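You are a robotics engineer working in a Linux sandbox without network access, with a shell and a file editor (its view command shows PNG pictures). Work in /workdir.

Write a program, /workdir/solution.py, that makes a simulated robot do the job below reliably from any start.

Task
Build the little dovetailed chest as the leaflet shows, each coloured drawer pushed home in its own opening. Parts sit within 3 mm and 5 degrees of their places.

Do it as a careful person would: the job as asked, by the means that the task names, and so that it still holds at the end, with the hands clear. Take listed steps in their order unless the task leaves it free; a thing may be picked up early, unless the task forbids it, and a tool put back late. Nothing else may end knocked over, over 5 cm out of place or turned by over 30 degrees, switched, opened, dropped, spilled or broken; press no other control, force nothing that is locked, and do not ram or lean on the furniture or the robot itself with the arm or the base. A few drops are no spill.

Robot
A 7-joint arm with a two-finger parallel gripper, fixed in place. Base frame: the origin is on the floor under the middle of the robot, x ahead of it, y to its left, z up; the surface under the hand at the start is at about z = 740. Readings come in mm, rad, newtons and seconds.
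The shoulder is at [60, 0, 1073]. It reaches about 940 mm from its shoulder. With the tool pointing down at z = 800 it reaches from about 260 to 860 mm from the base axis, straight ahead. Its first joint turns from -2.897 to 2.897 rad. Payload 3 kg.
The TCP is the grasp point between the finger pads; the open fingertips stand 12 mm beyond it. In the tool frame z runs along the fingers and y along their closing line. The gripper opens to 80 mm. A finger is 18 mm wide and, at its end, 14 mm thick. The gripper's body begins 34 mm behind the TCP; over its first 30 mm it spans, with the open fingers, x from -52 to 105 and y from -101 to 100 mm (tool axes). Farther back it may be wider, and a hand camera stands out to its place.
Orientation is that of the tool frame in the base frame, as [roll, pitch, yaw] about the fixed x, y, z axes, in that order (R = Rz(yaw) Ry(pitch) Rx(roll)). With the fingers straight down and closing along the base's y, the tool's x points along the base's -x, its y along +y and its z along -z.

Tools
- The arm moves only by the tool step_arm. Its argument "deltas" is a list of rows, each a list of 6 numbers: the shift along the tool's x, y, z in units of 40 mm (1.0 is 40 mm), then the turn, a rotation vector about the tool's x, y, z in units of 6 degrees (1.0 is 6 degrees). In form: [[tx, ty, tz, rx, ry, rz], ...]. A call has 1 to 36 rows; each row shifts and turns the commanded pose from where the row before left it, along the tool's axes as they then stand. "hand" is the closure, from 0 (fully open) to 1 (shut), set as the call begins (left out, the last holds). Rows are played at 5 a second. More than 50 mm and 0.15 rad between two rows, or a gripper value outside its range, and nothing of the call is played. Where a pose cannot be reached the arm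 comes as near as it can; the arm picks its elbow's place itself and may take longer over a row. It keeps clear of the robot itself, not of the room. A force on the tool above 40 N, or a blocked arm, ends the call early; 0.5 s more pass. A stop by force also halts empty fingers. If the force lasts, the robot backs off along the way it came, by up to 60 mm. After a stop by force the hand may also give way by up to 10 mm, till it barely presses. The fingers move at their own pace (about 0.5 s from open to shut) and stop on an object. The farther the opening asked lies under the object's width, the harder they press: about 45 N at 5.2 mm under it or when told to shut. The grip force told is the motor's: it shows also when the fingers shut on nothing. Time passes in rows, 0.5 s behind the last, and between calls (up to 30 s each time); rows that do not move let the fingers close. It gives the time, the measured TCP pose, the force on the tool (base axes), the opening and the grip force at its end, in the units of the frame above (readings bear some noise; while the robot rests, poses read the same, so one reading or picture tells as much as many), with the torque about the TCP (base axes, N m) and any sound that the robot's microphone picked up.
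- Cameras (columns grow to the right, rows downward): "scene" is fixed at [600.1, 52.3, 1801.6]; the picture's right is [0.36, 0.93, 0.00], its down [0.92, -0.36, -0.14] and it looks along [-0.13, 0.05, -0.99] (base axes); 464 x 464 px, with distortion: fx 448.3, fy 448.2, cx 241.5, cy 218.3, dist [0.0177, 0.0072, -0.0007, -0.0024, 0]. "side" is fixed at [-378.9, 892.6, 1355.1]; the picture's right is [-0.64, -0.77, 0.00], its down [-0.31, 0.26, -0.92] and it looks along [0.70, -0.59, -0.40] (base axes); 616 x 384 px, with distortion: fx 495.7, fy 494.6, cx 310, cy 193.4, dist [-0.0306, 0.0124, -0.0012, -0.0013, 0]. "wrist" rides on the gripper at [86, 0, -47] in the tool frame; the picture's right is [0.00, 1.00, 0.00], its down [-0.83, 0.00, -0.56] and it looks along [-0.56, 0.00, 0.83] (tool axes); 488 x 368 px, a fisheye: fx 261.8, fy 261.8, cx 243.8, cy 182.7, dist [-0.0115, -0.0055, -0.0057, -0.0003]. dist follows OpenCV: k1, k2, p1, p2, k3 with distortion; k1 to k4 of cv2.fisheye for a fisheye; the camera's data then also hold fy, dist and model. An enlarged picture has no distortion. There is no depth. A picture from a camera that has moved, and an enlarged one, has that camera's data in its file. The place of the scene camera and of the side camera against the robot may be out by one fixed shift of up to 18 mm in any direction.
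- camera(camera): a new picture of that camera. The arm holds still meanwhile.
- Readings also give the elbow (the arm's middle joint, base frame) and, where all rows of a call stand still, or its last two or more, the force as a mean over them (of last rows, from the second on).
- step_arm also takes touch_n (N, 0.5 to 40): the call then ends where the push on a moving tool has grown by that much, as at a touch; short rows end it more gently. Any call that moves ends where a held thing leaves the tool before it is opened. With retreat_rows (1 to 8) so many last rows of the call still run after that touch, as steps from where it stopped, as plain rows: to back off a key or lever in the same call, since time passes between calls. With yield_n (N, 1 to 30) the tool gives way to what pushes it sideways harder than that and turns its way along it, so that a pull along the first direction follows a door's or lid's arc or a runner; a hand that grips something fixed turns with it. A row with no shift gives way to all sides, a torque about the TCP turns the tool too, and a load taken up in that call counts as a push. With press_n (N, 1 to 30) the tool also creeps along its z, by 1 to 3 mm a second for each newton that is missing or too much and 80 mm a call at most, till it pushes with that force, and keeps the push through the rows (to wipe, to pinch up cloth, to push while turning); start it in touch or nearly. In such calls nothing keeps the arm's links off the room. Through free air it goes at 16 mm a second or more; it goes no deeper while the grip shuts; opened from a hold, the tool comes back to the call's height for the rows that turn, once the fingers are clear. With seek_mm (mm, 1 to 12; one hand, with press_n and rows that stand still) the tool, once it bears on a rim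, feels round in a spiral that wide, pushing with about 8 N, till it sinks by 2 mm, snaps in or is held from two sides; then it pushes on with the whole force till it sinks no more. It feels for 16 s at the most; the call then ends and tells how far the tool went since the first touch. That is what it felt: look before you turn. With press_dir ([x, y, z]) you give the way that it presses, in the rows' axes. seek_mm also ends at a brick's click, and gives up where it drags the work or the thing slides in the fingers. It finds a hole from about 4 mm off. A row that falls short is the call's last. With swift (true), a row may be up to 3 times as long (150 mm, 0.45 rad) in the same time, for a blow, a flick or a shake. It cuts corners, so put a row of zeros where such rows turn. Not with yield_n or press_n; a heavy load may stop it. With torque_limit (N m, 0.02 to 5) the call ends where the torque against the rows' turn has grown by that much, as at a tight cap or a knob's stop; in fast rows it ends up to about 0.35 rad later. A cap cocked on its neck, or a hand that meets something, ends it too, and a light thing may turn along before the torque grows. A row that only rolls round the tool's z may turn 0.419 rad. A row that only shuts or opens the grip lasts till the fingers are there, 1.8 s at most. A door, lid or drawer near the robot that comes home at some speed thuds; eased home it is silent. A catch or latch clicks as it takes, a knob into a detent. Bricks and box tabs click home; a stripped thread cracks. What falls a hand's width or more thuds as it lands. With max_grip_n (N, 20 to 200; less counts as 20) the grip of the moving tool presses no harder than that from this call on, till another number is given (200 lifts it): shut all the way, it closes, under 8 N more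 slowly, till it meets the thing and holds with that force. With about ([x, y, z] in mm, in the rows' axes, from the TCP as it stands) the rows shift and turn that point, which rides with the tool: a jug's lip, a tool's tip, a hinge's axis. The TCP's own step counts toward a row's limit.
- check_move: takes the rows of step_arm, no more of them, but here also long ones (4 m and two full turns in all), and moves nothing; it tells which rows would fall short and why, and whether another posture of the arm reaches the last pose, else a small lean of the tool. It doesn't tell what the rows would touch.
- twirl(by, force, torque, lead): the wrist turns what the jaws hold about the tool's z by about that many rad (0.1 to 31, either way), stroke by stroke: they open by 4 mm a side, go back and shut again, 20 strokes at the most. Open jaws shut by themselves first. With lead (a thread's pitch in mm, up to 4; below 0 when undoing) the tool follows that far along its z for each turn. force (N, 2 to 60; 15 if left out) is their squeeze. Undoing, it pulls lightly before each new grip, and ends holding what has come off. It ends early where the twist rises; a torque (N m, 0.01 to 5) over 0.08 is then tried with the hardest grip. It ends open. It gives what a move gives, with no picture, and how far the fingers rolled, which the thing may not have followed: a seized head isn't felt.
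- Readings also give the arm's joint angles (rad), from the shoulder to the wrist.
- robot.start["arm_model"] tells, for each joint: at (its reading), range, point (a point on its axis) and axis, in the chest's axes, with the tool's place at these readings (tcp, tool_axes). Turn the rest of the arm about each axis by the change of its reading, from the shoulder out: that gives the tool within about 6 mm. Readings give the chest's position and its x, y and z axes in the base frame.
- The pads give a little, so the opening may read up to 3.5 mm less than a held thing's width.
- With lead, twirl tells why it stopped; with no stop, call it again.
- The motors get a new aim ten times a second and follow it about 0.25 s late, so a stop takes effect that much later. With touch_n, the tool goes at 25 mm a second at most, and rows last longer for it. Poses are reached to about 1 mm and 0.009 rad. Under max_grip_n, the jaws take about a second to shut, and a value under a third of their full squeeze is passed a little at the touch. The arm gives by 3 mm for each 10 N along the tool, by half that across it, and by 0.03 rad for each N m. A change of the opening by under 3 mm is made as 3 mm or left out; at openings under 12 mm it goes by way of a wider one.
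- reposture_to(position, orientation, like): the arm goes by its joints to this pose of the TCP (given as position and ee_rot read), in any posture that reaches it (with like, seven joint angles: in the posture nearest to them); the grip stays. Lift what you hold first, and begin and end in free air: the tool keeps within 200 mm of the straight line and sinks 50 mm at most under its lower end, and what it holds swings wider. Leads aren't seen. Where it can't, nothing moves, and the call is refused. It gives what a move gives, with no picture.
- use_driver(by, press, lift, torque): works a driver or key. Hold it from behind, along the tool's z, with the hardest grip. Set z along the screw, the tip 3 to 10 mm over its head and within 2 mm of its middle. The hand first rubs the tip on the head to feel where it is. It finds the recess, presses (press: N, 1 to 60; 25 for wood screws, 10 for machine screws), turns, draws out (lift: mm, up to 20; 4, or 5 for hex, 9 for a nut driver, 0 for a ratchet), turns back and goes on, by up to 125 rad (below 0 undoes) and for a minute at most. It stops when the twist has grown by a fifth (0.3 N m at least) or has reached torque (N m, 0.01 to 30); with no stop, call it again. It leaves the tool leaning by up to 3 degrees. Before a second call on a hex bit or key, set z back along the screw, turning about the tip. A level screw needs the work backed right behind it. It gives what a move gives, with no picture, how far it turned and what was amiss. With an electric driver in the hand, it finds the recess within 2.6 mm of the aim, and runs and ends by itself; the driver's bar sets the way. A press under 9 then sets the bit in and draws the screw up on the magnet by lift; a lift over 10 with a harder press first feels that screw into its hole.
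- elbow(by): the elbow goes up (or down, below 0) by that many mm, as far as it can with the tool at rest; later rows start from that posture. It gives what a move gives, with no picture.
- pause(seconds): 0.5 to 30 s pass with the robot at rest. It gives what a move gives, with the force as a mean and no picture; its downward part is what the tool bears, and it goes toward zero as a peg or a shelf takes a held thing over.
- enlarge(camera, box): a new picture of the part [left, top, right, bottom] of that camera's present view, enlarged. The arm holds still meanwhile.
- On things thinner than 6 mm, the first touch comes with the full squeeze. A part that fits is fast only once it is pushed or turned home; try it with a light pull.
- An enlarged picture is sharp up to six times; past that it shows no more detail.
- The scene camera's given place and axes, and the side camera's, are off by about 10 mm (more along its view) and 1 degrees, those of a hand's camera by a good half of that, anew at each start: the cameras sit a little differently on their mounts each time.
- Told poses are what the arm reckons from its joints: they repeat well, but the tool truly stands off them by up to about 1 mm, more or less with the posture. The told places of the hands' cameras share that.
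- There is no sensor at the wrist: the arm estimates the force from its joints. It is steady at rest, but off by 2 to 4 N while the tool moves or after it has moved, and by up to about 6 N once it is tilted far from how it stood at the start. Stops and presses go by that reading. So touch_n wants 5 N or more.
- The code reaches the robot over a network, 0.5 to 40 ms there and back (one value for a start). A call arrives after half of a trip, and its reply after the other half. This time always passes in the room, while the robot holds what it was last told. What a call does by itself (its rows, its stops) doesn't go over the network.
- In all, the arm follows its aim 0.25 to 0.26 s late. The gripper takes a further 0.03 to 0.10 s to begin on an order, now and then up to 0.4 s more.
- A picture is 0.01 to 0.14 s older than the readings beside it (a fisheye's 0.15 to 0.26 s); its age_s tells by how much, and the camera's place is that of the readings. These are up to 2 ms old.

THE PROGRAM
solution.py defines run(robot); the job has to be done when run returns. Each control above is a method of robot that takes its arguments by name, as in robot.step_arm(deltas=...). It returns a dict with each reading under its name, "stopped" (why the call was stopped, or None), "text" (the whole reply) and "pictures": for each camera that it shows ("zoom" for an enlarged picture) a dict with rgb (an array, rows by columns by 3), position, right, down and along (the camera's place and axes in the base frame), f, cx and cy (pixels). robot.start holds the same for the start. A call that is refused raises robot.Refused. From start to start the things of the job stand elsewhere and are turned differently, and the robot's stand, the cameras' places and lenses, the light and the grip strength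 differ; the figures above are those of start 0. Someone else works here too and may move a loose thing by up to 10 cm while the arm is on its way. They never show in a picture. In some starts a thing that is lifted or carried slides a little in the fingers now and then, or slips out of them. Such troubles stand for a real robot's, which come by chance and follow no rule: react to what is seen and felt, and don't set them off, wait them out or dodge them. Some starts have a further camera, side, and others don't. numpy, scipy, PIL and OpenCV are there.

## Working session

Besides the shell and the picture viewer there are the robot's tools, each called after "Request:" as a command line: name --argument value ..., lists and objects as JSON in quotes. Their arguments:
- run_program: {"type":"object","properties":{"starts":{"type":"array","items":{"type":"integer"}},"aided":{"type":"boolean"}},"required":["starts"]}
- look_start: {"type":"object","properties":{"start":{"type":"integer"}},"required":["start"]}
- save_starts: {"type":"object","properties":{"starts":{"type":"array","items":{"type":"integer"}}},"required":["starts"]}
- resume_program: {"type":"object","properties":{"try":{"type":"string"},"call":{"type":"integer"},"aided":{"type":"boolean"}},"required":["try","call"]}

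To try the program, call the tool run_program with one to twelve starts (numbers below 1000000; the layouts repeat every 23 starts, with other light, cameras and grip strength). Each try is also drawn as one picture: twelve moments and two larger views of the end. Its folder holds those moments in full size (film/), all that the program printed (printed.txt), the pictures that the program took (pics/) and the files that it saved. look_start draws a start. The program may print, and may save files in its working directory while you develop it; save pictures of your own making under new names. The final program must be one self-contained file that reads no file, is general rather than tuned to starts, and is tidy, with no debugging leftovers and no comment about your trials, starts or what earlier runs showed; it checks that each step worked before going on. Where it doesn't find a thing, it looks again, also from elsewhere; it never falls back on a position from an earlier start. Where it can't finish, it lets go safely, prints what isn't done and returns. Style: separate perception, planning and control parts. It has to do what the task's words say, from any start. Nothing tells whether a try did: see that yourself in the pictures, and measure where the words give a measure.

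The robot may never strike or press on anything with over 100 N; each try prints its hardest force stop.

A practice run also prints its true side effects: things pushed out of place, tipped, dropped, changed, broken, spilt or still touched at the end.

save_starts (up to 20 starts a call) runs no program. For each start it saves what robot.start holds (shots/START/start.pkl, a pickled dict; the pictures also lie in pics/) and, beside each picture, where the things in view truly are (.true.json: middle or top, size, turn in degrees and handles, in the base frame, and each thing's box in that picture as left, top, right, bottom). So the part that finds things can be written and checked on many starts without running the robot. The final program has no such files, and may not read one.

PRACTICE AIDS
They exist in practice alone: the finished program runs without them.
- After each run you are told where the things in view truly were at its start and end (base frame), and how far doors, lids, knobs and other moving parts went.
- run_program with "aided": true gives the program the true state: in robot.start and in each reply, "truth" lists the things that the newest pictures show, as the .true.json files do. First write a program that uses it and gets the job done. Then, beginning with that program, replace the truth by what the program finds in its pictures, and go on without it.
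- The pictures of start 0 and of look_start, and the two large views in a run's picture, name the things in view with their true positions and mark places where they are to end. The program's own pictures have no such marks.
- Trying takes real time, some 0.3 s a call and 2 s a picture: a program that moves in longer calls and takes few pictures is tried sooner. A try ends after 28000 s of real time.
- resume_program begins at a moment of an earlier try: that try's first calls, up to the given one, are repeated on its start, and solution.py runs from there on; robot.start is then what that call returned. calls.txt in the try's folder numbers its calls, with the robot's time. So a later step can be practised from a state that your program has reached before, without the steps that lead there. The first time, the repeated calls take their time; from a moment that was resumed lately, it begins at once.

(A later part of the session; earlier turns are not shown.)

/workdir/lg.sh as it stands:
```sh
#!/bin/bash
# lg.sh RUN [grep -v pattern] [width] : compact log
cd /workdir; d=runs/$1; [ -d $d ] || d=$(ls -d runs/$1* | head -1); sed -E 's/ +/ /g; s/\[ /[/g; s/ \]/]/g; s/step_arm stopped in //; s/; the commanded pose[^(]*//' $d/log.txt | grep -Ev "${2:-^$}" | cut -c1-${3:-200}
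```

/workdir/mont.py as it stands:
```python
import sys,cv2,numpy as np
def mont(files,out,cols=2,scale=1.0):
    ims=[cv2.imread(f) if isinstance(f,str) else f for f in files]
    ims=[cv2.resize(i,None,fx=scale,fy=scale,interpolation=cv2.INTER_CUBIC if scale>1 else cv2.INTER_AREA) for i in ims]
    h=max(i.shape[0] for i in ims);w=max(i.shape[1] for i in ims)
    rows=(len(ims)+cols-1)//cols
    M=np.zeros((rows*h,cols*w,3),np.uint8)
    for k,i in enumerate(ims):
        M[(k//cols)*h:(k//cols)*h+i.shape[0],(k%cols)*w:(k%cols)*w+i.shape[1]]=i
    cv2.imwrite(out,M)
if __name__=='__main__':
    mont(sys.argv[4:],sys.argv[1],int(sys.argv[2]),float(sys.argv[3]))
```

```bash
cd /workdir && ./lg.sh 032_start20 'paint|calib|find|gone|line up|checkpoint|candidates' 170 | awk '{print}' | sed -n 1,110p
```

```text
[179 344s] check chest 0.75 [483.14 292.08 751.84 0.18 -0.08 133.43]
[187 382s] locate back (0.26) inf [531.35 322.92 781.78 -7.16 0. 132.02]
[189 384s] locate back (0.93) inf [507.58 507.63 763.4 53.42 88.78 87.72]
[191 390s] locate back (0.92 0.83) inf [507.48 507.93 763.82 53.48 88.83 87.66]
[193 393s] locate back (0.87) inf [507.34 508.32 764.36 53.53 88.87 87.64]
[195 398s] locate back (0.86 0.87) inf [507.4 508.29 764.36 53.48 88.91 87.61]
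[195 398s] stage back 79.60 [-25. 13.04 -0.] 28.84 [514.07 259.39 826.41 -18.94 91.95 49.46]
[198 415s] hover back 0.81 (0.20 0.18)
[202 419s] grip back 78.50 [-0.9 -1.2 2.4]
[205 425s] set down 0.84 [0.27 -0.03 -0.16 0.01 0.09 0.13]
[208 429s] landed [-0.4 -0.4 3.9] [0.44 0.52 0.39 0.13 0.1 -0.13]
[213 438s] locate back (0.75) inf [521.36 251.36 821.92 -10.97 94.6 57.4]
[215 442s] locate back (0.74 0.66) inf [521.49 251.39 821.75 -11.01 94.5 57.4]
[215 442s] stage back 6 [-57. 0. 32.] 52.26 [636.61 198.94 779.8 0. 0. 103.43]
[218 452s] hover back 0.69 (0.11 0.04)
[221 455s] grip back 5.60 [2.4 2.1 4.1]
[224 461s] set down 0.83 [-0.62 0.02 0.55 0.03 -0.29 -0.03]
[227 465s] landed [-0.3 0.3 2.5] [0.51 -0.33 0.42 -0.12 -0.36 -0.09]
[231 471s] locate back (0.78) inf [635.98 198.46 778.3 0.25 -0.09 103.42]
[231 471s] grasp back 0.00 [0. 0. 26.] 0.00
[234 475s] hover back 0.84 (0.43 0.14)
[237 479s] grip back 5.90 [-0.9 0.9 2.1]
[241 484s] watch 0.61 0.89 [483.97 291.75 752.26 133.68] [-0.28 -0.02 0.05 -0.03 0.03 -0.]
[246 488s] watch 0.61 0.88 [484.16 291.66 752.56 133.58] [-0.27 -0.03 0.03 0.02 -0.04 -0.01]
[253 496s] probe (0 0) 0.50 [0.1 0.23 -5.46 0.1 -0.01 -4.63] [0.11 -1.49 1.6]
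[255 496s] watch 0.61 0.88 [484.12 291.75 752.68 133.47] [-0.31 -0.04 0.07 -0.01 0. -0.]
[255 496s] entered [3.03 2.27]
[255 496s] slide 77.35 [1. 1.1 1.6]
[258 500s] watch 0.60 0.88 [483.88 291.51 752.68 133.7] [-0.15 0.01 0.15 -0.09 0.16 -0.05]
[258 500s] slide 42.60 [-0.5 0.2 1.5]
[261 503s] watch 0.43 0.88 [483.83 291.41 752.58 133.68] [-0.83 0.02 -0.18 -0.17 -0.95 0.03]
[261 503s] slide 7.87 [-0.4 -0.8 1.1]
[264 506s] watch 0.35 0.89 [483.8 290.83 752.69 133.3] [-1.1 0.02 -0.28 -0.23 -1.53 0.01]
[264 506s] TROUBLE the chest does not look as it should
[269 519s] set down 0.84 [-0.32 -0.03 -0.08 -0.11 -0.6 -0.03]
[272 523s] landed [1.1 -0.1 1.7] [-0.35 0.23 0.89 -0.02 0.16 -0.03]
[278 532s] check chest 0.59 [483.31 291.54 751.99 0.08 -0.04 133.54]
[286 568s] locate left side (0.77) 84.42 [535.24 237.62 804.78 -161.28 68.89 14.29]
[288 572s] locate left side (0.75 0.76) 97.29 [535.3 237.92 804.87 -161.16 68.94 14.49]
[296 622s] locate top (0.84) inf [588.18 461.8 767.4 0.06 0.15 20.06]
[305 659s] locate left side (0.77) 93.74 [535.45 237.42 805.35 -161.19 69.09 14.21]
[307 664s] locate left side (0.75 0.75) 103.70 [535.41 237.71 805.14 -161.08 68.99 14.54]
[309 667s] locate left side (0.78) 13.77 [535.46 238.04 804.86 -161.03 68.91 14.54]
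[311 673s] locate left side (0.77 0.76) 102.31 [535.37 237.76 804.86 -161.19 68.9 14.48]
[311 673s] grasp left side 0.00 [0. -0. -26.] 0.00
[314 679s] hover left side 0.85 (0.06 0.05)
[317 682s] grip left side 11.90 [-0.9 0.9 1.3]
[321 687s] follow chest 0.19 0.29
[321 687s] watch 0.29 0.89 [480.97 302.04 752.97 136.07] [0.22 -0.05 -0.28 0.86 0.05 -0.06]
[321 687s] TROUBLE the chest does not look as it should
[324 698s] fell short False (6.66 0.82) [0.1 1.01 1. 1.59 -0.96 1.11 -2.06]
[327 708s] fell short False (6.51 0.35) [0.72 0.68 0.16 1.66 -0.16 0.83 -2.46]
[330 719s] fell short False (6.42 0.12) [0.72 0.68 0.17 1.66 -0.16 0.83 -2.46]
[335 731s] fell short False (6.20 0.35) [0.7 0.68 0.18 1.66 -0.18 0.82 -2.45]
[339 742s] set down 0.79 [-0.05 -0.07 -0.73 -0.27 5.05 -0.02]
[341 744s] STOPPED row 2: the force on the tool changed by as much as was asked(-2.00 1.50 6.10)
[341 744s] landed [-2. 1.5 6.1] [-1.42 -1.78 -26.63 -0.85 0.3 0.25]
[341 744s] TROUBLE the left side met something before it was down
[344 755s] fell short False (142.75 118.20) [0.88 0.57 -0.31 1.67 0.19 0.98 -0.27]
[348 765s] set down 0.89 [-0.14 -0.03 -1.88 0.36 11.73 -0.07]
[351 769s] landed [-0.5 0.2 1.7] [0.55 -0.38 0.9 0.3 -0.06 0.07]
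[358 784s] follow chest 0.13 0.52
[358 784s] check chest 0.52 [490.43 325.81 752.19 0.32 -0.17 123.7]
[366 814s] locate right side (0.84) 10.90 [458.34 374.3 804.99 10.65 -6.09 123.29]
[368 820s] locate right side (0.82 0.78) 84.37 [458.28 374.53 805.28 10.77 -6.12 123.26]
[377 872s] locate top (0.80) inf [595.94 455.89 767.17 -0.04 -0.07 19.06]
[379 874s] locate right side (0.78) 11.34 [457.97 374.73 805.85 11.26 -5.83 122.98]
[381 879s] locate right side (0.75 0.78) 68.54 [458.46 374.47 805.43 10.8 -6.13 123.25]
[381 879s] grasp right side 0.00 [0. 0. 26.] 0.00
[384 884s] hover right side 0.77 (0.07 0.13)
[387 888s] grip right side 11.60 [-1.1 -0.2 2.]
[391 890s] follow chest 0.58 0.87
[391 890s] watch 0.87 0.88 [487.63 330.54 752.32 123.64] [-0.1 -0.02 -0.07 0.34 -0.07 -0.01]
[396 895s] watch 0.86 0.87 [487.56 330.48 752.04 123.66] [-0.06 -0.05 -0.07 0.25 -0.08 0.01]
[400 899s] probe (0 0) -0.30 [-0.2 -0.19 -5.59 -0.2 -0.19 -5.81] [-0.5 1.05 1.]
[402 899s] watch 0.87 0.85 [487.61 330.27 752.06 123.62] [-0.1 -0.04 -0.02 0.14 -0.03 0.02]
[402 899s] entered [3.28 3.45]
[402 899s] slide 8.33 [-0.6 -1. 1.]
[405 901s] watch 0.83 0.85 [487.72 330.47 752.07 123.61] [-0.09 -0.04 -0.11 0.14 0.05 0.02]
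[405 901s] slide 0.08 [-0.7 -2. 4.2]
[409 904s] watch 0.87 0 [487.6 330.68 752.04 123.61] 
[409 904s] inspect right side [0.09 -0.14 -0.31 -0.18 0.1 0.07]
[411 907s] locate left side (0.80) 5.39 [658.83 274.86 790.21 0.21 0.09 -164.63]
[413 913s] locate left side (0.67 0.77) 68.01 [658.59 275.26 790.22 24.47 -178.26 -0.3]
[413 913s] grasp left side 0.00 [0. -0. -26.] 0.00
[416 917s] hover left side 0.88 (0.05 0.11)
[419 920s] grip left side 11.90 [-1.1 0.4 2.]
[423 926s] watch 0.79 0.91 [487.38 330.88 752.05 124.08] [0.28 -0.13 16.25 0.16 -0.04 -0.02]
[423 926s] slid [-0.08 0.09 -16.28 -0.16 -0.04 0.02]
[428 930s] watch 0.78 0.90 [487.56 331.07 752.03 123.65] [0.26 -0.11 22.87 0.04 -0.32 -0.02]
[428 930s] slid [-0.09 0.02 -6.62 0.12 0.28 0.]
[430 933s] probe (0 0) -0.10 [-0.23 0.25 -5.93 -0.2 0.25 -5.72] [-0.25 -0.19 0.7]
[432 933s] watch 0.77 0.89 [487.54 331.17 751.89 123.63] [0.21 -0.11 22.87 0.04 -0.34 -0.04]
[432 933s] entered [3.21 2.99]
[432 933s] slide 8.60 [0.3 -0.1 0.7]
[435 936s] watch 0.73 0.88 [487.5 331.05 752.04 123.69] [0.1 -0.07 22.89 -0.19 -0.79 -0.05]
[435 936s] slide 0.29 [-1.4 -1.5 6.9]
[439 940s] watch 0.81 0 [487.42 331.21 752.01 123.62] 
[439 940s] inspect left side [-0.25 -0.05 -0.03 -0.24 0.02 -0.07]
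[441 943s] locate back (0.75) inf [670.41 343.19 778.75 0.11 0.1 132.75]
[441 943s] grasp back 0.00 [0. 0. 26.] 0.00
[444 948s] hover back 0.80 (0.40 0.06)
[447 952s] grip back 5.90 [-0.9 0.1 1.7]
[451 956s] watch 0.83 0.90 [487.85 330.88 752.07 123.69] [0.15 -0.01 -0.35 -0.03 -0.11 -0.01]
[456 960s] watch 0.83 0.87 [488.02 330.89 752.02 123.62] [0.1 0.01 -0.19 -0.03 -0.06 -0.02]
[458 963s] probe (0 0) 0.20 [-0.04 -0.21 -5.4 -0.04 -0.26 -5.48] [0.36 0.36 1.1]
[460 963s] watch 0.83 0.87 [488.32 330.79 752.03 123.68] [-0.08 0.03 -0.03 -0.05 -0.1 -0.03]
[460 963s] entered [3.15 3.13]
[460 963s] slide 76.86 [-0.5 0.1 1.1]
[463 966s] watch 0.80 0.86 [488.22 330.77 752.05 123.68] [0.12 0.03 0.04 -0.02 0.01 -0.08]
```

```bash
cd /workdir && ls runs/032_start20 | grep -E '^o' | tr '\n' ' ' | cut -c1-1500; sed -n 335,395p src/h_planning.py
```

```text
o179_chest.jpg o185_seek.jpg o187_locate_back.jpg o187_seek.jpg o189_locate_back.jpg o191_locate_back.jpg o193_locate_back.jpg o195_locate_back.jpg o198_hover_back.jpg o205_setdown.jpg o213_locate_back.jpg o215_locate_back.jpg o218_hover_back.jpg o224_setdown.jpg o231_locate_back.jpg o234_hover_back.jpg o241_watch.jpg o246_watch.jpg o255_watch.jpg o258_watch.jpg o261_watch.jpg o264_watch.jpg o269_setdown.jpg o278_chest.jpg o284_seek.jpg o286_locate_left_side.jpg o288_locate_left_side.jpg o294_seek.jpg o296_locate_top.jpg o303_seek.jpg o305_locate_left_side.jpg o307_locate_left_side.jpg o309_locate_left_side.jpg o311_locate_left_side.jpg o314_hover_left_side.jpg o321_watch.jpg o339_setdown.jpg o348_setdown.jpg o358_chest.jpg o364_seek.jpg o366_locate_right_side.jpg o368_locate_right_side.jpg o375_seek.jpg o377_locate_top.jpg o379_locate_right_side.jpg o381_locate_right_side.jpg o384_hover_right_side.jpg o391_watch.jpg o396_watch.jpg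 o402_watch.jpg o405_watch.jpg o409_watch.jpg o411_locate_left_side.jpg o413_locate_left_side.jpg o416_hover_left_side.jpg o423_watch.jpg o428_watch.jpg o432_watch.jpg o435_watch.jpg o439_watch.jpg o441_locate_back.jpg o444_hover_back.jpg o451_watch.jpg o456_watch.jpg o460_watch.jpg o463_watch.jpg o466_watch.jpg o469_watch.jpg o473_watch.jpg o475_locate_divider.jpg o483_chest.jpg o489_seek.jpg o491_locate_divider.jpg o494_watch.jpg o501_watch.jpg o503_locate_divider.jpg o506_hover_divider.jpg o513_setdown.jpg o520_locate_divider.jpg o523_hover_divid
    def reaches(self, poses, spare=0.0):
        """Whether the arm can go through these poses in one posture."""
        joints = self.arm.posture(poses[0])
        for pose in poses[1:]:
            if joints is None or self.arm.margin(joints) <= spare:
                return False
            joints = self.arm.follow(joints, pose)
        return joints is not None and self.arm.margin(joints) > spare and self.arm.posture(poses[-1]) is not None

    def run_length(self, tools, gap, obstacles):
        """Through how many of these poses the hand can go in one stroke."""
        joints = self.arm.posture(tools[0])
        for count, tool in enumerate(tools):
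            joints = None if joints is None else self.arm.follow(joints, tool)
            if joints is None or self.arm.margin(joints) <= 0 or hand_room(tool, gap, obstacles) < 6:
                return count
        return len(tools)

    def can_pick(self, body, grasp, obstacles, spare=0.0):
        return ((spare > 0 or grasp not in self.shunned) and has_room(body.pose, grasp, obstacles, spare)
                and self.reaches(picking_poses(body.pose @ grasp.tool), spare / 100))

    def picks_of(self, body, obstacles):
        """The grasps that can pick the body up and lead on from there, the plain ones first."""
        useful = set().union(*(allowed for _, allowed, _ in stages_of(body.name)))
        return (grasp for grasp in grasps_of(body.shape) + spare_grasps_of(body.shape)
                if (grasp.weak or grasp in useful) and self.can_pick(body, grasp, obstacles))

    def can_insert(self, name, grasp, base, obstacles, spare=0.0):
        shape, seat = PARTS[name]
        joint, short = JOINTS[shape], release_gap(name, grasp)
        if short is None:
            return False
        parts = [base @ joint.out(d) @ seat for d in np.linspace(joint.depth + STANDOFF, short, 3)]
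        poses = [part @ grasp.tool for part in parts]
        poses.append(backed(poses[-1]))
        return (all(room_for(shape, part, obstacles) > 3 + spare for part in parts)
                and is_free(poses, grasp.opening, obstacles, 4 + spare) and self.reaches(poses, spare / 100))

    def push_for(self, name, base, obstacles, spare=0.0):
        """A pose from `pushes_of` with which the arm can push the drawer in, or None."""
        for tool in pushes_of(name):
            poses = [base @ shift(0, -d, 0) @ tool for d in (0, 35, 70)]
            poses.append(lifted(poses[-1], 30))
            if is_free(poses, 0, obstacles, 4 + spare) and self.reaches(poses, spare / 100):
                return tool
        return None

    def grasp_for(self, body, joints):
        """The best grasp that serves both to pick the body up and to put it in its place."""
        world, found = self.world, []
        base, obstacles = world["base"].pose, world.others(body, *world.chest)
        for grasp in grasps_of(body.shape):
            if found and grasp.cost > found[0][1].cost + 0.3:
                break
            if self.can_pick(body, grasp, world.others(body)) and self.can_insert(body.name, grasp, base, obstacles):
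                tools = body.pose @ grasp.tool, base @ PARTS[body.name][1] @ grasp.tool
                rolls = [joints, *(self.arm.posture(tool) for tool in tools)]
                found.append((abs(np.diff([r[6] for r in rolls if r is not None])).sum(), grasp))
        return min(found, key=lambda entry: entry[0])[1] if found else None
```

```bash
cd /workdir && cat src/m_scout.py src/k_control.py
```

```text
class Mover:
    """Takes the hand, and what it holds, through the air."""

    def __init__(self, arm, planner):
        self.arm, self.planner = arm, planner

    def way_to(self, goal, skip=0):
        """A free way to the goal (a higher one for each that is skipped), or None."""
        arm, planner = self.arm, self.planner
        ways = Router(planner.arm, planner.world, arm.gap, arm.pose, arm.joints, goal).ways()
        return ([None] + list(itertools.islice(ways, skip + 1)))[-1]

    def travel(self, goal, way=None):
        arm = self.arm
        for attempt in range(3):
            way = way or self.way_to(goal, attempt)
            if way:
                if not arm.glide(way, rest=2):
                    reason = arm.stopped
                    arm.glide([lifted(arm.pose, 60)], step=10, touch_n=20)
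                    raise Trouble(reason)
                if arm.is_at(goal, 6.0):
                    arm.relearn_aim()
                    return
            log("fell short", way is None, gap_between(arm.pose, goal), arm.joints)  #dev
            way = None
            self.untangle()
        raise Trouble("the arm finds no way")

    def rise(self, height):
        """Go straight up till the tool is at least this high over the bench."""
        self.arm.glide([lifted(self.arm.pose, max(0.0, TABLE + height - self.arm.pose[2, 3]))], rest=2)

    def untangle(self):
        """Bring the arm back to its usual posture, high over the bench."""
        kinematics = self.planner.arm
        self.rise(300)
        home = kinematics.at_ease(self.arm.pose, TABLE + 400)
        home[:3, :3] = tool_down(kinematics.bearing(home[:3, 3]) + 45)[:3, :3]
        self.arm.repose(home, kinematics.posture(home))


# ======================================================================================
# Looking round
# ======================================================================================

# Things of one group are alike enough to be taken for each other.
SEARCH_ORDER = (("top",), DRAWERS, ("right side",), ("left side",), ("shelf",), ("divider",), ("back",),
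                ("carcase board",), ("drawer board",))
# Bearing from the bench's middle, and distance from the shoulder.
STATIONS = ((-38, 500), (-19, 680), (0, 500), (19, 680), (38, 500))
MORE_STATIONS = ((-60, 520), (-40, 680), (-20, 420), (0, 700), (20, 420), (40, 680), (60, 520))
# Yaw from the arm's own direction, distance and lean.
CALIBRATION_VIEWS = ((-90, 210, 0), (-20, 300, -28), (50, 220, 22), (115, 200, -25), (180, 260, 5))
NEAR_BY, ALL_OVER = 170, 640


def extent(body):
    return moved(body.pose, body.shape.corners)


class Scout:
    """Moves the camera about to find things and keeps the world up to date."""

    def __init__(self, robot, mover, eye, world):
        self.mover, self.eye, self.world = mover, eye, world
        self.arm, self.planner = mover.arm, mover.planner
        self.shoulder = self.planner.arm.shoulder
        scene = robot.start["pictures"]["scene"]
        origin, along = np.array(scene["position"]), np.array(scene["along"])
        self.middle = self.planner.arm.bearing(origin + along * (TABLE - origin[2]) / along[2])
        self.centre = moved(shift(*self.shoulder[:2], 0) @ rz(self.middle), (560, 0, TABLE))

    # ---------------------------------------------------------------- taking views

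    def overview(self, stations):
        """Wide views from high up."""
        start = self.planner.arm.bearing(self.arm.pose[:3, 3]) - self.middle
        views = []
        for bearing, reach in sorted(stations, reverse=bool(start > 0)):
            tool = (shift(*self.shoulder[:2], 0) @ rz(self.middle + bearing)
                    @ shift(reach, 0, TABLE + 405) @ tool_down(0, -15))
            if self.planner.reaches([tool]) and hand_room(tool, 80, self.world.others()) > 25:
                self.mover.travel(tool)
                views.append(self.eye.window(np.array([0.0, -0.2]), 0.68))
        return views

    def look_at(self, points, yaws, distance=190, margin=14, lean=0):
        """Take a view of the points along one of the yaws; gives a list of it, empty if none can be had."""
        arm, target = self.arm, (points.min(0) + points.max(0)) / 2
        for tool in self.planner.viewpoints(target, yaws, distance, self.eye.mount.local, arm.gap, lean):
            if way := self.mover.way_to(tool):
                self.mover.travel(tool, way)
                return [self.eye.look(points, margin)]
        return []

    def easy_first(self, place, yaws):
        """The yaws in the order of how little the wrist has to turn for them."""
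        radial, present = self.planner.arm.bearing(place), -np.degrees(self.arm.joints[6])
        return sorted(yaws, key=lambda yaw: abs(wrapped(yaw - radial - 45) + 45 - present))

    def searches(self, place):
        """Views for an ever wider search, first round `place` if there is one; with their middle and reach."""
        if place is not None:
            place, radial = np.r_[place[:2], TABLE + 25], self.planner.arm.bearing(place)
            views = []
            for yaw in self.easy_first(place, radial + np.array([-60, 60, 180])):
                views += self.look_at(place[None], yaw + np.array([0, 25, -25]), 310, 160, -12)
            if views:
                yield views, place, NEAR_BY
        for stations in (STATIONS, MORE_STATIONS):
            yield self.overview(stations), self.centre, ALL_OVER

    def clues(self, views):
        """The views' clues, without what the known things account for."""
        return self.eye.clues(views, [b for b in self.world.bodies.values() if not b.name.endswith("board")])

    # ---------------------------------------------------------------- the first look round

    def find_upright(self, group, views):
        """Search the views for a group of things, taking the clearest one first."""
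        world, found = self.world, []
        for name in group:
            body = Body(name, PARTS[name][0] if name in PARTS else FIXTURES[name], np.eye(4))
            floor = TABLE + 0.7 * BOARD_THICKNESS * (name in PARTS and name != "base")
            poses, scores = sweep(body, self.clues(views), self.centre, ALL_OVER, [np.eye(4)], [floor])
            log("find", name, scores[:3], poses[:1, :3, 3] if len(poses) else "")  #dev
            found += [(score, body, pose) for pose, score in zip(poses, scores)]
        placed = []
        for _, body, pose in sorted(found, key=lambda entry: -entry[0]):
            if body not in placed and all(gap_between(pose, other.pose)[0] > 40 for other in placed):
                world.set_loose(body, pose)
                world.bodies[body.name] = body
                placed.append(body)

    def survey(self):
        """Find the base, how the camera sits on the hand, and then everything else."""
        world = self.world
        self.mover.rise(360)
        for stations in (STATIONS, MORE_STATIONS, STATIONS):
            world.bodies.clear()
            views = self.overview(stations)
            self.eye.tint = bench_tint(views)
            self.find_upright(["leaflet"], views)
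            self.find_upright(["base"], views)
            if "base" in world.bodies and self.calibrate_on_base(views):
                break
        else:
            raise Trouble("the base was not made out")
        for group in SEARCH_ORDER:
            self.find_upright(group, views)
        fit_edges(views, world.loose, (), (4, 3, 2, 2))
        show("survey", views, world.others())  #dev
        for body in sorted(world.loose, key=lambda body: self.planner.arm.bearing(body.pose[:3, 3])):
            world.set_loose(body, body.pose)
            self.locate(body)
        self.find_missing()
        for body in world.loose:
            world.add_rack(body)

    def calibrate_on_base(self, far_views):
        base, mount = self.world["base"], self.eye.mount
        mount.local, radial = mount.prior, self.planner.arm.bearing(base.pose[:3, 3])
        near = []
        for yaw, distance, lean in CALIBRATION_VIEWS:
            near += self.look_at(extent(base), radial + yaw + np.array([0, 20, -20]), distance, 25, lean)
        return calibrate(self.eye, self.world, near, far_views)

    # ---------------------------------------------------------------- loose parts

    def locate(self, body):
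        """Look closely at a loose part and correct its pose; gives the views.

        If the part is not there, it is forgotten and there are no views.
        """
        world, before, others, views, shares = self.world, body.pose, self.world.others(body), [], [0.0]
        broad = heading(body.pose[:, 0 if body.shape in (SIDE, DIVIDER, SHELF) else 1])
        yaws = [broad + way + slant for way in (0, 180) for slant in (25, -25, 50, -50)]
        for enough in (1.0 if body.shape is SIDE or tilt_of(body.pose) > 10 else 0.65, SEEN, SEEN):
            taken = self.look_at(extent(body), self.easy_first(before[:3, 3], yaws))
            if not taken:
                break
            views += taken
            last = heading(-self.arm.pose[:, 0])
            yaws = [yaw for yaw in yaws if abs(wrapped(yaw - last)) > 10]
            yaws = [yaw for yaw in yaws if abs(wrapped(yaw - last)) > 105] or yaws
            best_fit(body, guesses_near(body, views, self.eye, others, 5), views, others, world)
            lead = tell_apart(body, views, others, world)  #dev tell_apart(body, views, others, world)
            shares = [support(body, [view], others) for view in views]
            log("locate", body.name, shares, lead, six(body.pose))  #dev
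            show("locate " + body.name, views[-1:], [body])  #dev
            if shares[-1] > enough or max(shares) < CHANCE:
                break
        if (max(shares) < SEEN or shares[-1] < CHANCE or not world.has_place_for(body.shape, body.pose)
                or (body.shape is DRAWER and paint_of(body, self.eye.clues(views)) not in (body.name, None))):
            world.forget(body, before)
            self.planner.shunned.clear()
            return []
        world.set_loose(body, handiest_twin(body))
        return views

    def candidates(self, body, views, centre, reach):
        """Poses at which the views may show a missing part, the likeliest first."""
        world, clues, floor = self.world, self.clues(views), TABLE + 0.6 * BOARD_THICKNESS
        found = [sweep(body, clues, centre, reach, attitudes(body.shape, False), [floor])]
        if reach <= NEAR_BY:
            found.append(sweep(body, clues, centre, reach, attitudes(body.shape, False), [floor + 22]))
            found.append(sweep(body, clues, centre, reach, attitudes(body.shape, True), [floor + 3]))
            joint, seat = JOINTS[body.shape], PARTS[body.name][1]
            seats = np.array([world["base"].pose @ joint.out(out) @ seat for out in np.arange(0, joint.depth, 2)])
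            found.append(climb(body, seats, self.eye.clues(views), 2.0, ANY_WAY))
        log("candidates", body.name, [list(scores[:2]) for _, scores in found])  #dev
        found = [entry for result in found for entry in zip(*result) if world.has_place_for(body.shape, entry[0])]
        return distinct(*map(np.array, zip(*found)), body.shape, 3, 25)[0] if found else []

    def seek(self, name):
        """Look for a missing part: first near where it was, then all over the bench."""
        world, body = self.world, Body(name, PARTS[name][0], np.eye(4))
        for views, centre, reach in self.searches(world.last_seen.get(name)):
            for other in world.loose if reach <= NEAR_BY else ():
                if is_gone(other, views, world.others(other)):
                    world.forget(other, other.pose)
            for pose in self.candidates(body, views, centre, reach):
                world.set_loose(body, pose)
                world.bodies[name] = body
                show("seek", views, [body])  #dev
                if self.locate(body):
                    return
            world.last_seen[name] = centre if reach <= NEAR_BY else None
        raise Trouble(f"the {name} was not found")

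    def find_missing(self):
        """See to it that the place of every part is known."""
        world = self.world
        for _ in range(2):
            for name in PARTS:
                if name not in world.bodies:
                    self.seek(name)
        if len(world.bodies.keys() & PARTS.keys()) < len(PARTS):
            raise Trouble("not all the parts were found")
        # The sides are alike; which is the right one follows from the way up that it stands.
        sides = sorted((body for body in world.loose if body.shape is SIDE), key=lambda side: -side.pose[2, 2])
        for side, name in zip(sides, ("right side", "left side")) if len(sides) == 2 else ():
            side.name, world.bodies[name] = name, side

    # ---------------------------------------------------------------- the chest

    def face_chest(self, turn=0):
        """A view of the chest from the front, or turned so far from it."""
        world = self.world
        yaws = heading(world["base"].pose[:, 1]) + turn + np.array([0, 20, -20, 40, -40, 70, -70, 110, -110])
        points = moved(world["base"].pose, [(x, y, z) for x in (-72, 72) for y in (-70, 30) for z in (0, 105)])
        views = self.look_at(np.vstack([points, *(extent(part) for part in world.chest)]), yaws, 215, 8, 10)
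        if not views:
            raise Trouble("there is no place to look at the chest from")
        return views[0]

    def check_chest(self):
        """Look the chest over, search for it if it has gone, and forget the parts that have left it."""
        world, base = self.world, self.world["base"]
        searches = self.searches(base.pose[:3, 3])
        for _ in range(4):
            views = [self.face_chest(turn) for turn in (-25, 25)]
            share = follow_chest(views, self.eye, world, [base.pose @ turn for turn in BASE.lookalikes])
            log("check chest", share, six(base.pose))  #dev
            show("chest", views, world.chest)  #dev
            if share > SEEN or support(base, views, world.chest) > SEEN:
                for part in world.chest[1:]:
                    if is_gone(part, views, world.chest):
                        world.forget(part, part.pose)
                return
            views, centre, reach = next(searches, (None,) * 3)
            if views:
                poses, _ = sweep(carcase_of(world), self.eye.clues(views, world.loose), centre, reach,
                                 [np.eye(4)], [TABLE])
                if len(poses):
                    world.set_loose(base, on_bench(BASE, poses[0]))
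        raise Trouble("the chest was not found")


# ======================================================================================
# Control
# ======================================================================================

class Trouble(Exception):
    """A step did not go as planned."""


class Arm:
    """Moves the tool through poses given in the base frame, and works the fingers.

    Rows count from the commanded pose, `aim`; the tool settles within about 1 mm of it.
    """

    def __init__(self, robot):
        self.robot, self.at_rest, self.held_width = robot, True, 0.0
        self.random = np.random.default_rng(0)
        self._note(robot.start)
        self.aim = self.pose

    def _note(self, reply):
        self.pose = frame(reply["position"])
        self.pose[:3, :3] = Rotation.from_euler("xyz", reply["ee_rot"]).as_matrix()
        self.joints = np.array(reply["joint angles"], float)
        self.force = np.array(reply["contact_force"], float)
        self.gap, self.stopped = reply["finger_gap"], reply["stopped"]
        self.text = reply["text"]  #dev

    def _call(self, control, **arguments):
        try:
            self._note(control(**arguments))
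        except self.robot.Refused as refusal:
            raise Trouble(str(refusal)) from refusal

    @property
    def has_dropped(self):
        return self.gap < self.held_width / 2

    def glide(self, poses, step=48.0, rest=0, **options):
        """Go through the poses in rows of `step` mm at most; False if the robot stopped early."""
        rows, aims = [], [self.aim]
        for goal in poses:
            start = aims[-1]
            distance, angle = gap_between(start, goal)
            count = int(np.ceil(max(distance / step, angle / 8.4) - 1e-4))
            aims += [blend(start, goal, (k + 1) / count) for k in range(count)]
        aims += aims[-1:] * (rest if len(aims) > 1 else max(rest, 1))
        for before, after in zip(aims, aims[1:]):
            six = twist(inv(before) @ after)
            rows.append([*(six[:3] / 40).tolist(), *(np.degrees(six[3:]) / 6).tolist()])
        for first in range(0, len(rows), 36):
            self._call(self.robot.step_arm, deltas=rows[first:first + 36], **options)
            self.aim = aims[min(first + 36, len(rows))]
            if self.stopped or "press_n" in options or not self.is_at(self.aim, 6.0):
                self.aim = self.pose
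                break
        self.at_rest = rest >= 2 and not self.stopped
        if self.has_dropped:
            raise Trouble("the part has slipped out of the fingers")
        return not self.stopped

    def reach(self, poses, **options):
        """As `glide` through free air, but it is trouble if the tool does not arrive."""
        if not (self.glide(poses, **options) and self.is_at(poses[-1], 6.0)):
            raise Trouble(self.stopped or "the arm fell short")
        self.relearn_aim()

    def relearn_aim(self):
        """With the tool free, its measured pose tells where the aim truly is."""
        distance, angle = gap_between(self.aim, self.pose)
        self.aim = blend(self.aim, self.pose, 0.8 if distance > 1.3 or angle > 0.7 else 0.3)

    def nudge(self, vector, **options):
        """Shift the aim by a vector, and nothing else."""
        return self.glide([frame(vector) @ self.aim], **options)

    def is_at(self, goal, within=4.0):
        distance, angle = gap_between(self.pose, goal)
        return distance < within and angle < 2.5

    def steady(self):
        if not self.at_rest:
            self.glide([], rest=2)

    def repose(self, goal, joints):
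        self._call(self.robot.reposture_to, position=goal[:3, 3].tolist(), like=joints.tolist(),
                   orientation=Rotation.from_matrix(goal[:3, :3]).as_euler("xyz").tolist())
        self.aim, self.at_rest = self.pose, False

    def fingers(self, gap):
        self.held_width = 0.0
        self.glide([], hand=float(np.clip(1 - gap / 80, 0, 1)))

    def clasp(self):
        """Shut the fingers, and from now on watch that what they hold stays in them."""
        self.fingers(0)
        self.held_width = self.gap

    def line_up(self, goal, tips, tolerances, tries=25):
        """Bring the points `tips` (tool frame) to where they would be with the tool at `goal`.

        `tolerances` are vectors, each the inverse of the miss allowed in its direction. The arm
        moves in coarse steps, so it is tried with slightly different aims till one lands well.
        """
        middle = tips.mean(0)
        for attempt in range(tries):
            miss = abs((moved(self.pose, tips) - moved(goal, tips)) @ tolerances.T).max()
            if miss < 1 + attempt / tries:
                break
            dither = self.random.normal(size=6) * np.r_[[0.15] * 3, [np.radians(0.2)] * 3]
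            self.reach([goal @ about(middle, untwist(dither * bool(attempt)))], step=6.0)
        log("line up", attempt, miss)  #dev
        return miss
```

```bash
cd /workdir && python3 mont.py v/a.png 3 0.8 runs/032_start20/o179_chest.jpg runs/032_start20/o241_watch.jpg runs/032_start20/o264_watch.jpg runs/032_start20/o278_chest.jpg runs/032_start20/o288_locate_left_side.jpg runs/032_start20/o321_watch.jpg && python3 -c "
from PIL import Image; print(Image.open('v/a.png').size)"; ./lg.sh 028_start20 'paint|calib|find|gone|line up|checkpoint|candidates|locate' 150 | sed -n '/side/,$p' | awk -F'[[ ]' '$2<=180' | tail -42
```

```text
(4686, 1562)
[73 174s] probe (0 0) -0.10 [-0.67 0.3 -5.8 -0.7 0.3 -5.87] [1.28 0.61 0.]
[75 174s] watch 0.82 0.87 [482.93 291.9 752.03 162.89] [-0.34 0.02 0.09 -0.19 0.08 -0.01]
[75 174s] entered [2.95 2.99]
[75 174s] slide 8.73 [-1.4 -0.2 0.]
[78 176s] watch 0.79 0.87 [483.02 291.57 752.19 162.9] [-0.44 0.04 0.08 -0.19 0.25 -0.02]
[78 176s] slide -0.15 [-2.4 -1.8 3.7]
[82 178s] watch 0.87 0 [483.16 291.78 752.09 162.88] 
[82 178s] inspect right side [-0.25 -0.18 -0.16 -0.13 -0.13 -0.02]
[82 178s] site cost 0.60
[82 178s] site [483.16 291.78 752.09 -0. -0.03 132.88]
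[82 178s] move chest 7 7
[85 186s] watch 0.85 0 [483.07 291.59 752.15 162.93] 
[88 189s] grip right side 11.90 [0. -0.5 2.4]
[92 194s] watch 0.86 0 [483.77 291.9 752.31 133.69] 
[96 203s] grasp left side 1.00 [0. -0. -26.] 10.00
[99 208s] hover left side 0.84 (0.14 0.05)
[102 211s] grip left side 11.90 [-0.2 -0.8 0.1]
[106 212s] INJECT left side (543.20 663.90 923.30) 0.00
[106 216s] STOPPED step_arm injected drop (0.00 -0.10 -0.40)
[106 216s] TROUBLE the part has slipped out of the fingers
[114 227s] check chest 0.75 [483.84 292.05 752. 0.11 -0.04 133.76]
[128 275s] grasp left side 1.00 [0. -0. -26.] 10.00
[131 282s] hover left side 0.87 (0.12 0.04)
[134 285s] grip left side 11.90 [-1.7 0.4 2.3]
[138 295s] watch 0.77 0.82 [483.46 292.38 752.2 134.3] [0.28 -0.05 -0.4 -0.04 -0.12 -0.1]
[143 299s] watch 0.79 0.83 [483.53 292.36 752.28 133.8] [0.27 -0.05 -0.44 -0.02 -0.17 -0.11]
[150 306s] probe (0 0) -0.10 [-0.67 0.52 -5.51 -0.52 0.52 -5.24] [-1. 0.69 0.3]
[152 306s] watch 0.76 0.83 [483.5 292.35 752.35 133.67] [0.32 -0.03 -0.48 -0.03 -0.19 -0.14]
[152 306s] entered [2.99 2.72]
[152 306s] slide 8.84 [0.2 -1.2 0.3]
[155 308s] watch 0.75 0.85 [483.37 292.06 752.28 133.5] [0.22 -0.04 -0.48 -0.02 -0.28 -0.13]
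[155 308s] slide 0.26 [-0.3 -1.3 4.9]
[159 312s] watch 0.80 0 [483.31 292.33 752.11 133.54] 
[159 312s] inspect left side [0.3 -0.05 -0.07 -0.21 0. 0.05]
[161 317s] grasp back 0.00 [0. 0. 26.] 0.00
[164 325s] hover back 0.90 (0.14 0.12)
[167 328s] grip back 5.90 [-0.8 -0.2 1.4]
[171 329s] INJECT back (469.90 472.10 935.40) 0.00
[171 332s] STOPPED step_arm injected drop (-0.10 0.20 0.30)
[171 332s] TROUBLE the part has slipped out of the fingers
[179 344s] check chest 0.76 [483.29 291.86 751.83 0.1 -0.06 133.54]
```

View /workdir/v/a.png

```text
read_image /workdir/v/a.png failed: ret.returncode=1, ret.stderr=b'convert: the picture is 4686x1562 pixels; each side may be at most 4096\n'
```

```bash
cd /workdir && python3 mont.py v/a.png 3 0.26 runs/032_start20/o179_chest.jpg runs/032_start20/o241_watch.jpg runs/032_start20/o264_watch.jpg runs/032_start20/o278_chest.jpg runs/032_start20/o288_locate_left_side.jpg runs/032_start20/o321_watch.jpg && python3 -c "
from PIL import Image; print(Image.open('v/a.png').size)"
```

```text
(1524, 508)
```

View /workdir/v/a.png

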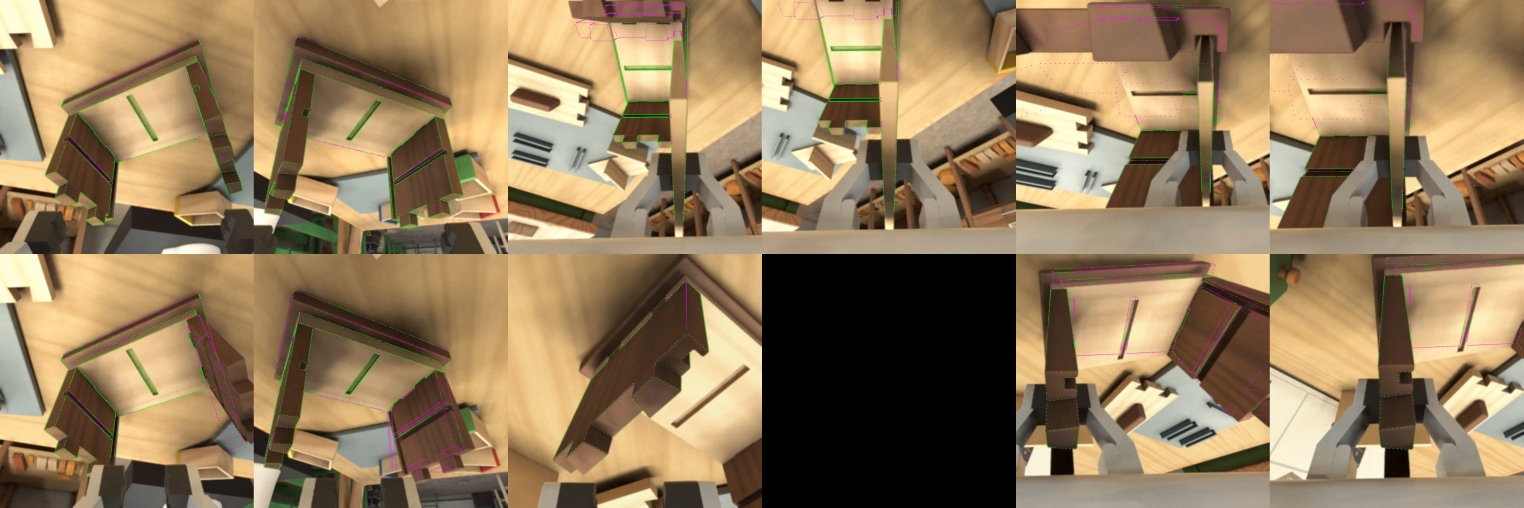

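```bash
cd /workdir && ./lg.sh 032_start20 'paint|calib|find|gone|line up|checkpoint|candidates|watch|probe|slide|entered' 150 | awk -F'[[ ]' '($2>=473 && $2<=526) || $2>=770' | head -50; sed -n 1,150p src/b_models.py
```

```text
[473 975s] inspect back [0.33 -0.02 -0.59 0.19 -0.57 -0.13]
[475 978s] locate divider (0.80) 22.25 [406.12 465.72 770.51 0.78 -0.04 101.52]
[475 978s] TROUBLE the divider cannot be gripped
[483 989s] check chest 0.76 [487.44 331.14 751.84 0.08 0.03 123.62]
[491 1020s] locate divider (0.76) 18.53 [406.19 465.33 770.24 -0.28 0.09 101.45]
[491 1020s] site cost 1.15
[491 1020s] site [487.44 301.14 751.84 0.08 0.03 123.62]
[491 1020s] move chest 6 6
[497 1035s] grip back 5.90 [-0.9 0. 2.4]
[503 1042s] locate divider (0.79) 21.96 [406.07 465.7 770.61 0.57 -0.17 101.47]
[503 1042s] stage divider 6 [0. 0. 8.] 0.52 [359.03 335.86 760.6 -0. -0. -146.44]
[506 1050s] hover divider 0.86 (0.11 0.37)
[509 1053s] grip divider 5.90 [-0.6 -0.2 2.1]
[513 1068s] set down 0.83 [-0.51 -0.01 0.47 -0. -0.07 0.01]
[516 1072s] landed [-0.5 1.2 1.5] [-0.3 0.12 1.2 -0.1 0.02 0.27]
[520 1077s] locate divider (0.81) 19.44 [359.15 336.28 759.29 0.06 -0.09 -146.76]
[520 1077s] grasp divider 4.20 [0. -37. 12.] 42.00
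[523 1085s] hover divider 0.77 (0.38 0.16)
[526 1088s] grip divider 5.90 [-0.4 0.9 0.3]
[771 1436s] pushed [3.3 1.9 1.2] [-1.6 -0.04 -0.38 -0.02 0.23 0.09]
[777 1442s] inspect blue [-0.14 0.02 0.09 -0.08 -0.02 0.24]
[779 1450s] locate green (0.77) 33.42 [580.13 117.25 767.58 -0.38 -0.34 -159.39]
[779 1450s] grasp green 1.00 [0. 0. 8.] 0.00
[783 1465s] hover green 0.09 (0.06 0.13)
[783 1465s] TROUBLE the green does not look as it did
[791 1481s] check chest 0.78 [484.48 301.54 752.61 0.12 0.03 122.38]
[793 1490s] locate green (0.22) 7.02 [579.68 90.9 765.19 -174.23 -22.97 -1.33]
[793 1490s] TROUBLE the green is not where it was
[801 1503s] check chest 0.77 [484.43 301.53 752.65 0.1 0.05 122.42]
[809 1540s] locate green (0.76) 32.27 [535.02 68.77 767.74 -0.1 0.05 -161.91]
[811 1543s] locate green (0.75) 27.37 [535.15 68.88 767.74 -0.16 0.05 -161.92]
[811 1543s] grasp green 1.00 [0. 0. 8.] 0.00
[814 1547s] hover green 0.84 (0.35 0.05)
[817 1551s] grip green 56.10 [-0.1 -0.9 0.6]
[838 1586s] follow chest 0.72 0.80
[838 1586s] inspect green [0.45 -52.77 -0.48 3.55 -0.12 0.5]
[841 1598s] pushed [2.8 2.5 0.7] [-1.67 0.42 0.35 -0.04 0.04 0.13]
[847 1605s] inspect green [-0.01 0.31 0.04 -0.1 -0.04 0.14]
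[851 1617s] check chest 0.75 [483.94 301.35 752.69 0.19 0.01 122.94]
[856 1625s] cpu 304.68


# ======================================================================================
# Models of the parts and of the hand
# ======================================================================================

AIR, LIGHT, DARK, PAINT, ROUND, GREY, PAPER, PLY = range(8)


class Solid:
    """A convex prism: an outline in x, y between two heights."""

    def __init__(self, outline, low, high, material=LIGHT, pose=np.eye(4)):
        n = len(outline)
        self.recipe = outline, low, high, material, pose
        self.corners = moved(pose, [(x, y, z) for z in (low, high) for x, y in outline])
        ring = [(i, (i + 1) % n) for i in range(n)]
        self.edges = ring + [(i + n, j + n) for i, j in ring] + [(i, i + n) for i in range(n)]
        self.planes = np.unique(ConvexHull(self.corners).equations.round(5) + 0.0, axis=0)
        self.material = material

    def placed(self, pose):
        return Solid(*self.recipe[:4], pose @ self.recipe[4])

    def wire(self, step=3.0):
        """Points along all its edges."""
        ends = [(self.corners[i], self.corners[j]) for i, j in self.edges]
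        return np.vstack([np.linspace(a, b, 2 + int(np.linalg.norm(b - a) / step)) for a, b in ends])


def block(x0, x1, y0, y1, z0, z1, material=LIGHT):
    return Solid([(x0, y0), (x1, y0), (x1, y1), (x0, y1)], z0, z1, material)


def disc(radius, corners=8):
    angles = (np.arange(corners) + 0.5) * 2 * np.pi / corners
    return radius * np.c_[np.cos(angles), np.sin(angles)]


class Volume:
    """A union of convex solids."""

    def __init__(self, solids):
        self.solids = solids
        most = max(len(s.planes) for s in solids)
        self.planes = np.array([np.resize(s.planes, (most, 4)) for s in solids], np.float32)
        self.corners = np.vstack([s.corners for s in solids])
        self.low, self.high = self.corners.min(0), self.corners.max(0)
        self.radius = np.linalg.norm(self.corners, axis=1).max()
        self.wire = np.unique(np.vstack([s.wire() for s in solids]).round(2), axis=0)

    def _heights(self, points):
        flat = self.planes.reshape(-1, 4)
        heights = flat[:, :3] @ np.asarray(points, np.float32).T + flat[:, 3:]
        return heights.reshape(*self.planes.shape[:2], -1)

    def distance(self, points):
        """Distance of points from the volume: never too large, and below 0 inside it."""
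        return self._heights(points).max(1).min(0)

    def material_at(self, points):
        inside = self._heights(points).max(1) <= 0
        return (inside * np.array([s.material for s in self.solids])[:, None]).max(0)

    def hides(self, points, eye, shrink=0.2):
        """Which points lie behind the volume, seen from `eye`."""
        start = self._heights(points) + shrink
        slope = self._heights([eye]) + shrink - start
        crossing = -start / np.where(abs(slope) < 1e-6, 1e-6, slope)
        entering = slope <= -1e-6
        enter = np.where(entering, crossing, 0).max(1)
        leave = np.where(entering, 1, crossing).min(1)
        return (np.maximum(enter, 0) < np.minimum(leave, 1)).any(0)


class Shape(Volume):
    """A thing's volume, with points along its edges and over its faces.

    `symmetries` are turns that leave it the same, `lookalikes` turns that nearly do, and
    `stances` turns in which it can rest on the bench.
    """

    def __init__(self, solids, fillets, symmetries=(), lookalikes=(), stances=(), step=1.5):
        super().__init__(solids)
        self.symmetries = [np.eye(4), *symmetries]
        self.lookalikes = [np.eye(4), *lookalikes]
        self.stances = [np.eye(4), *stances]
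        self._sample_edges(step, fillets)
        self._sample_faces(3 * step)

    def _sample_edges(self, step, fillets):
        ends = [solid.corners[[i, j]] for solid in self.solids if solid.material != ROUND
                for i, j in solid.edges]
        samples, lines = [], {}
        for start, end in ends:
            along, count = unit(end - start), int((np.linalg.norm(end - start) - 1.0) / step)
            along *= np.sign(along @ [0.31, 0.53, 0.79])
            line = lines.setdefault(tuple(np.r_[along, np.cross(start, along)].round(2) + 0.0), len(lines))
            samples += [(*(start + end) / 2 + (k - (count - 1) / 2) * step * along, *along, line)
                        for k in range(count)]
        points, directions, numbers = np.split(np.array(samples), [3, 6], axis=1)
        # A ring round each point tells a true edge from a seam between two solids.
        across = unit(np.cross(directions, [0.31, 0.53, 0.79]))
        angles = np.arange(72)[:, None] * np.pi / 36 + 0.013
        ring = (across[:, None] * np.cos(angles)
                + np.cross(directions, across)[:, None] * np.sin(angles))
        stuff = self.material_at((points[:, None] + 0.15 * ring).reshape(-1, 3)).reshape(-1, 72)
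        air = (stuff == AIR).sum(1)
        mixed = sum((stuff == m).any(1).astype(int) for m in (LIGHT, DARK, PAINT)) > 1
        keep = (air > 3) & ((abs(air - 36) > 5) | mixed)
        kept = np.flatnonzero(keep)
        kept = kept[np.sort(np.unique(points[kept].round(1), axis=0, return_index=True)[1])]
        convex = air[kept] > 41
        self.edge_points, self.edge_directions = points[kept], directions[kept]
        self.edge_line = numbers[kept, 0].astype(int)
        self.edge_outward = unit((ring * (stuff == AIR)[..., None]).sum(1))[kept]
        self.edge_fillet = np.array([fillets.get(m, 0.0) for m in stuff[kept].max(1)]) * convex
        self.edge_weight = np.where(convex, 1.0, np.where(mixed[kept], 0.6, 0.25))
        self.few_per_edge = np.concatenate([spaced(np.flatnonzero(self.edge_line == line), 6)
                                            for line in np.unique(self.edge_line)])

    def open_edges(self, eye, among=slice(None)):
        """The edge points that the shape itself neither hides from `eye` nor shows end on."""
        chosen = np.arange(len(self.edge_points))[among]
        points = self.edge_points[chosen]
        slant = abs((unit(points - eye) * self.edge_directions[chosen]).sum(1))
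        return chosen[(slant < 0.985) & ~self.hides(points, eye, 0.1)]

    def apparent_edges(self, chosen, eye):
        """Where these rounded edges show from `eye`, and how unsure (mm) that is."""
        points, outward = self.edge_points[chosen], self.edge_outward[chosen]
        across = unit(np.cross(points - eye, self.edge_directions[chosen]))
        cosine = (across * outward).sum(1, keepdims=True)
        outline, fillet = abs(cosine) > 0.7, self.edge_fillet[chosen, None]
        marks = points + fillet * (np.where(outline, across * np.sign(cosine), outward) - 1.414 * outward)
        return marks, (0.07 + fillet * np.where(outline, 0.15, 0.5))[:, 0]

    def _sample_faces(self, step):
        axes = [np.arange(-int(h / step), int(h / step) + 1) * step + c
                for c, h in zip((self.low + self.high) / 2, (self.high - self.low) / 2)]
        grid = np.stack(np.meshgrid(*axes), -1).reshape(-1, 3)
        found = []
        for solid in self.solids:
            for plane in solid.planes:
                height = grid @ plane[:3] + plane[3]
                points = (grid - np.outer(height, plane[:3]))[(height >= -step) & (height < 0)]
                margins = np.sort(points @ solid.planes[:, :3].T + solid.planes[:, 3], axis=1)
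                points = points[margins[:, -2] < -0.9]
                if len(points):
                    points = points[self.distance(points + 0.3 * plane[:3]) > 0.1]
```

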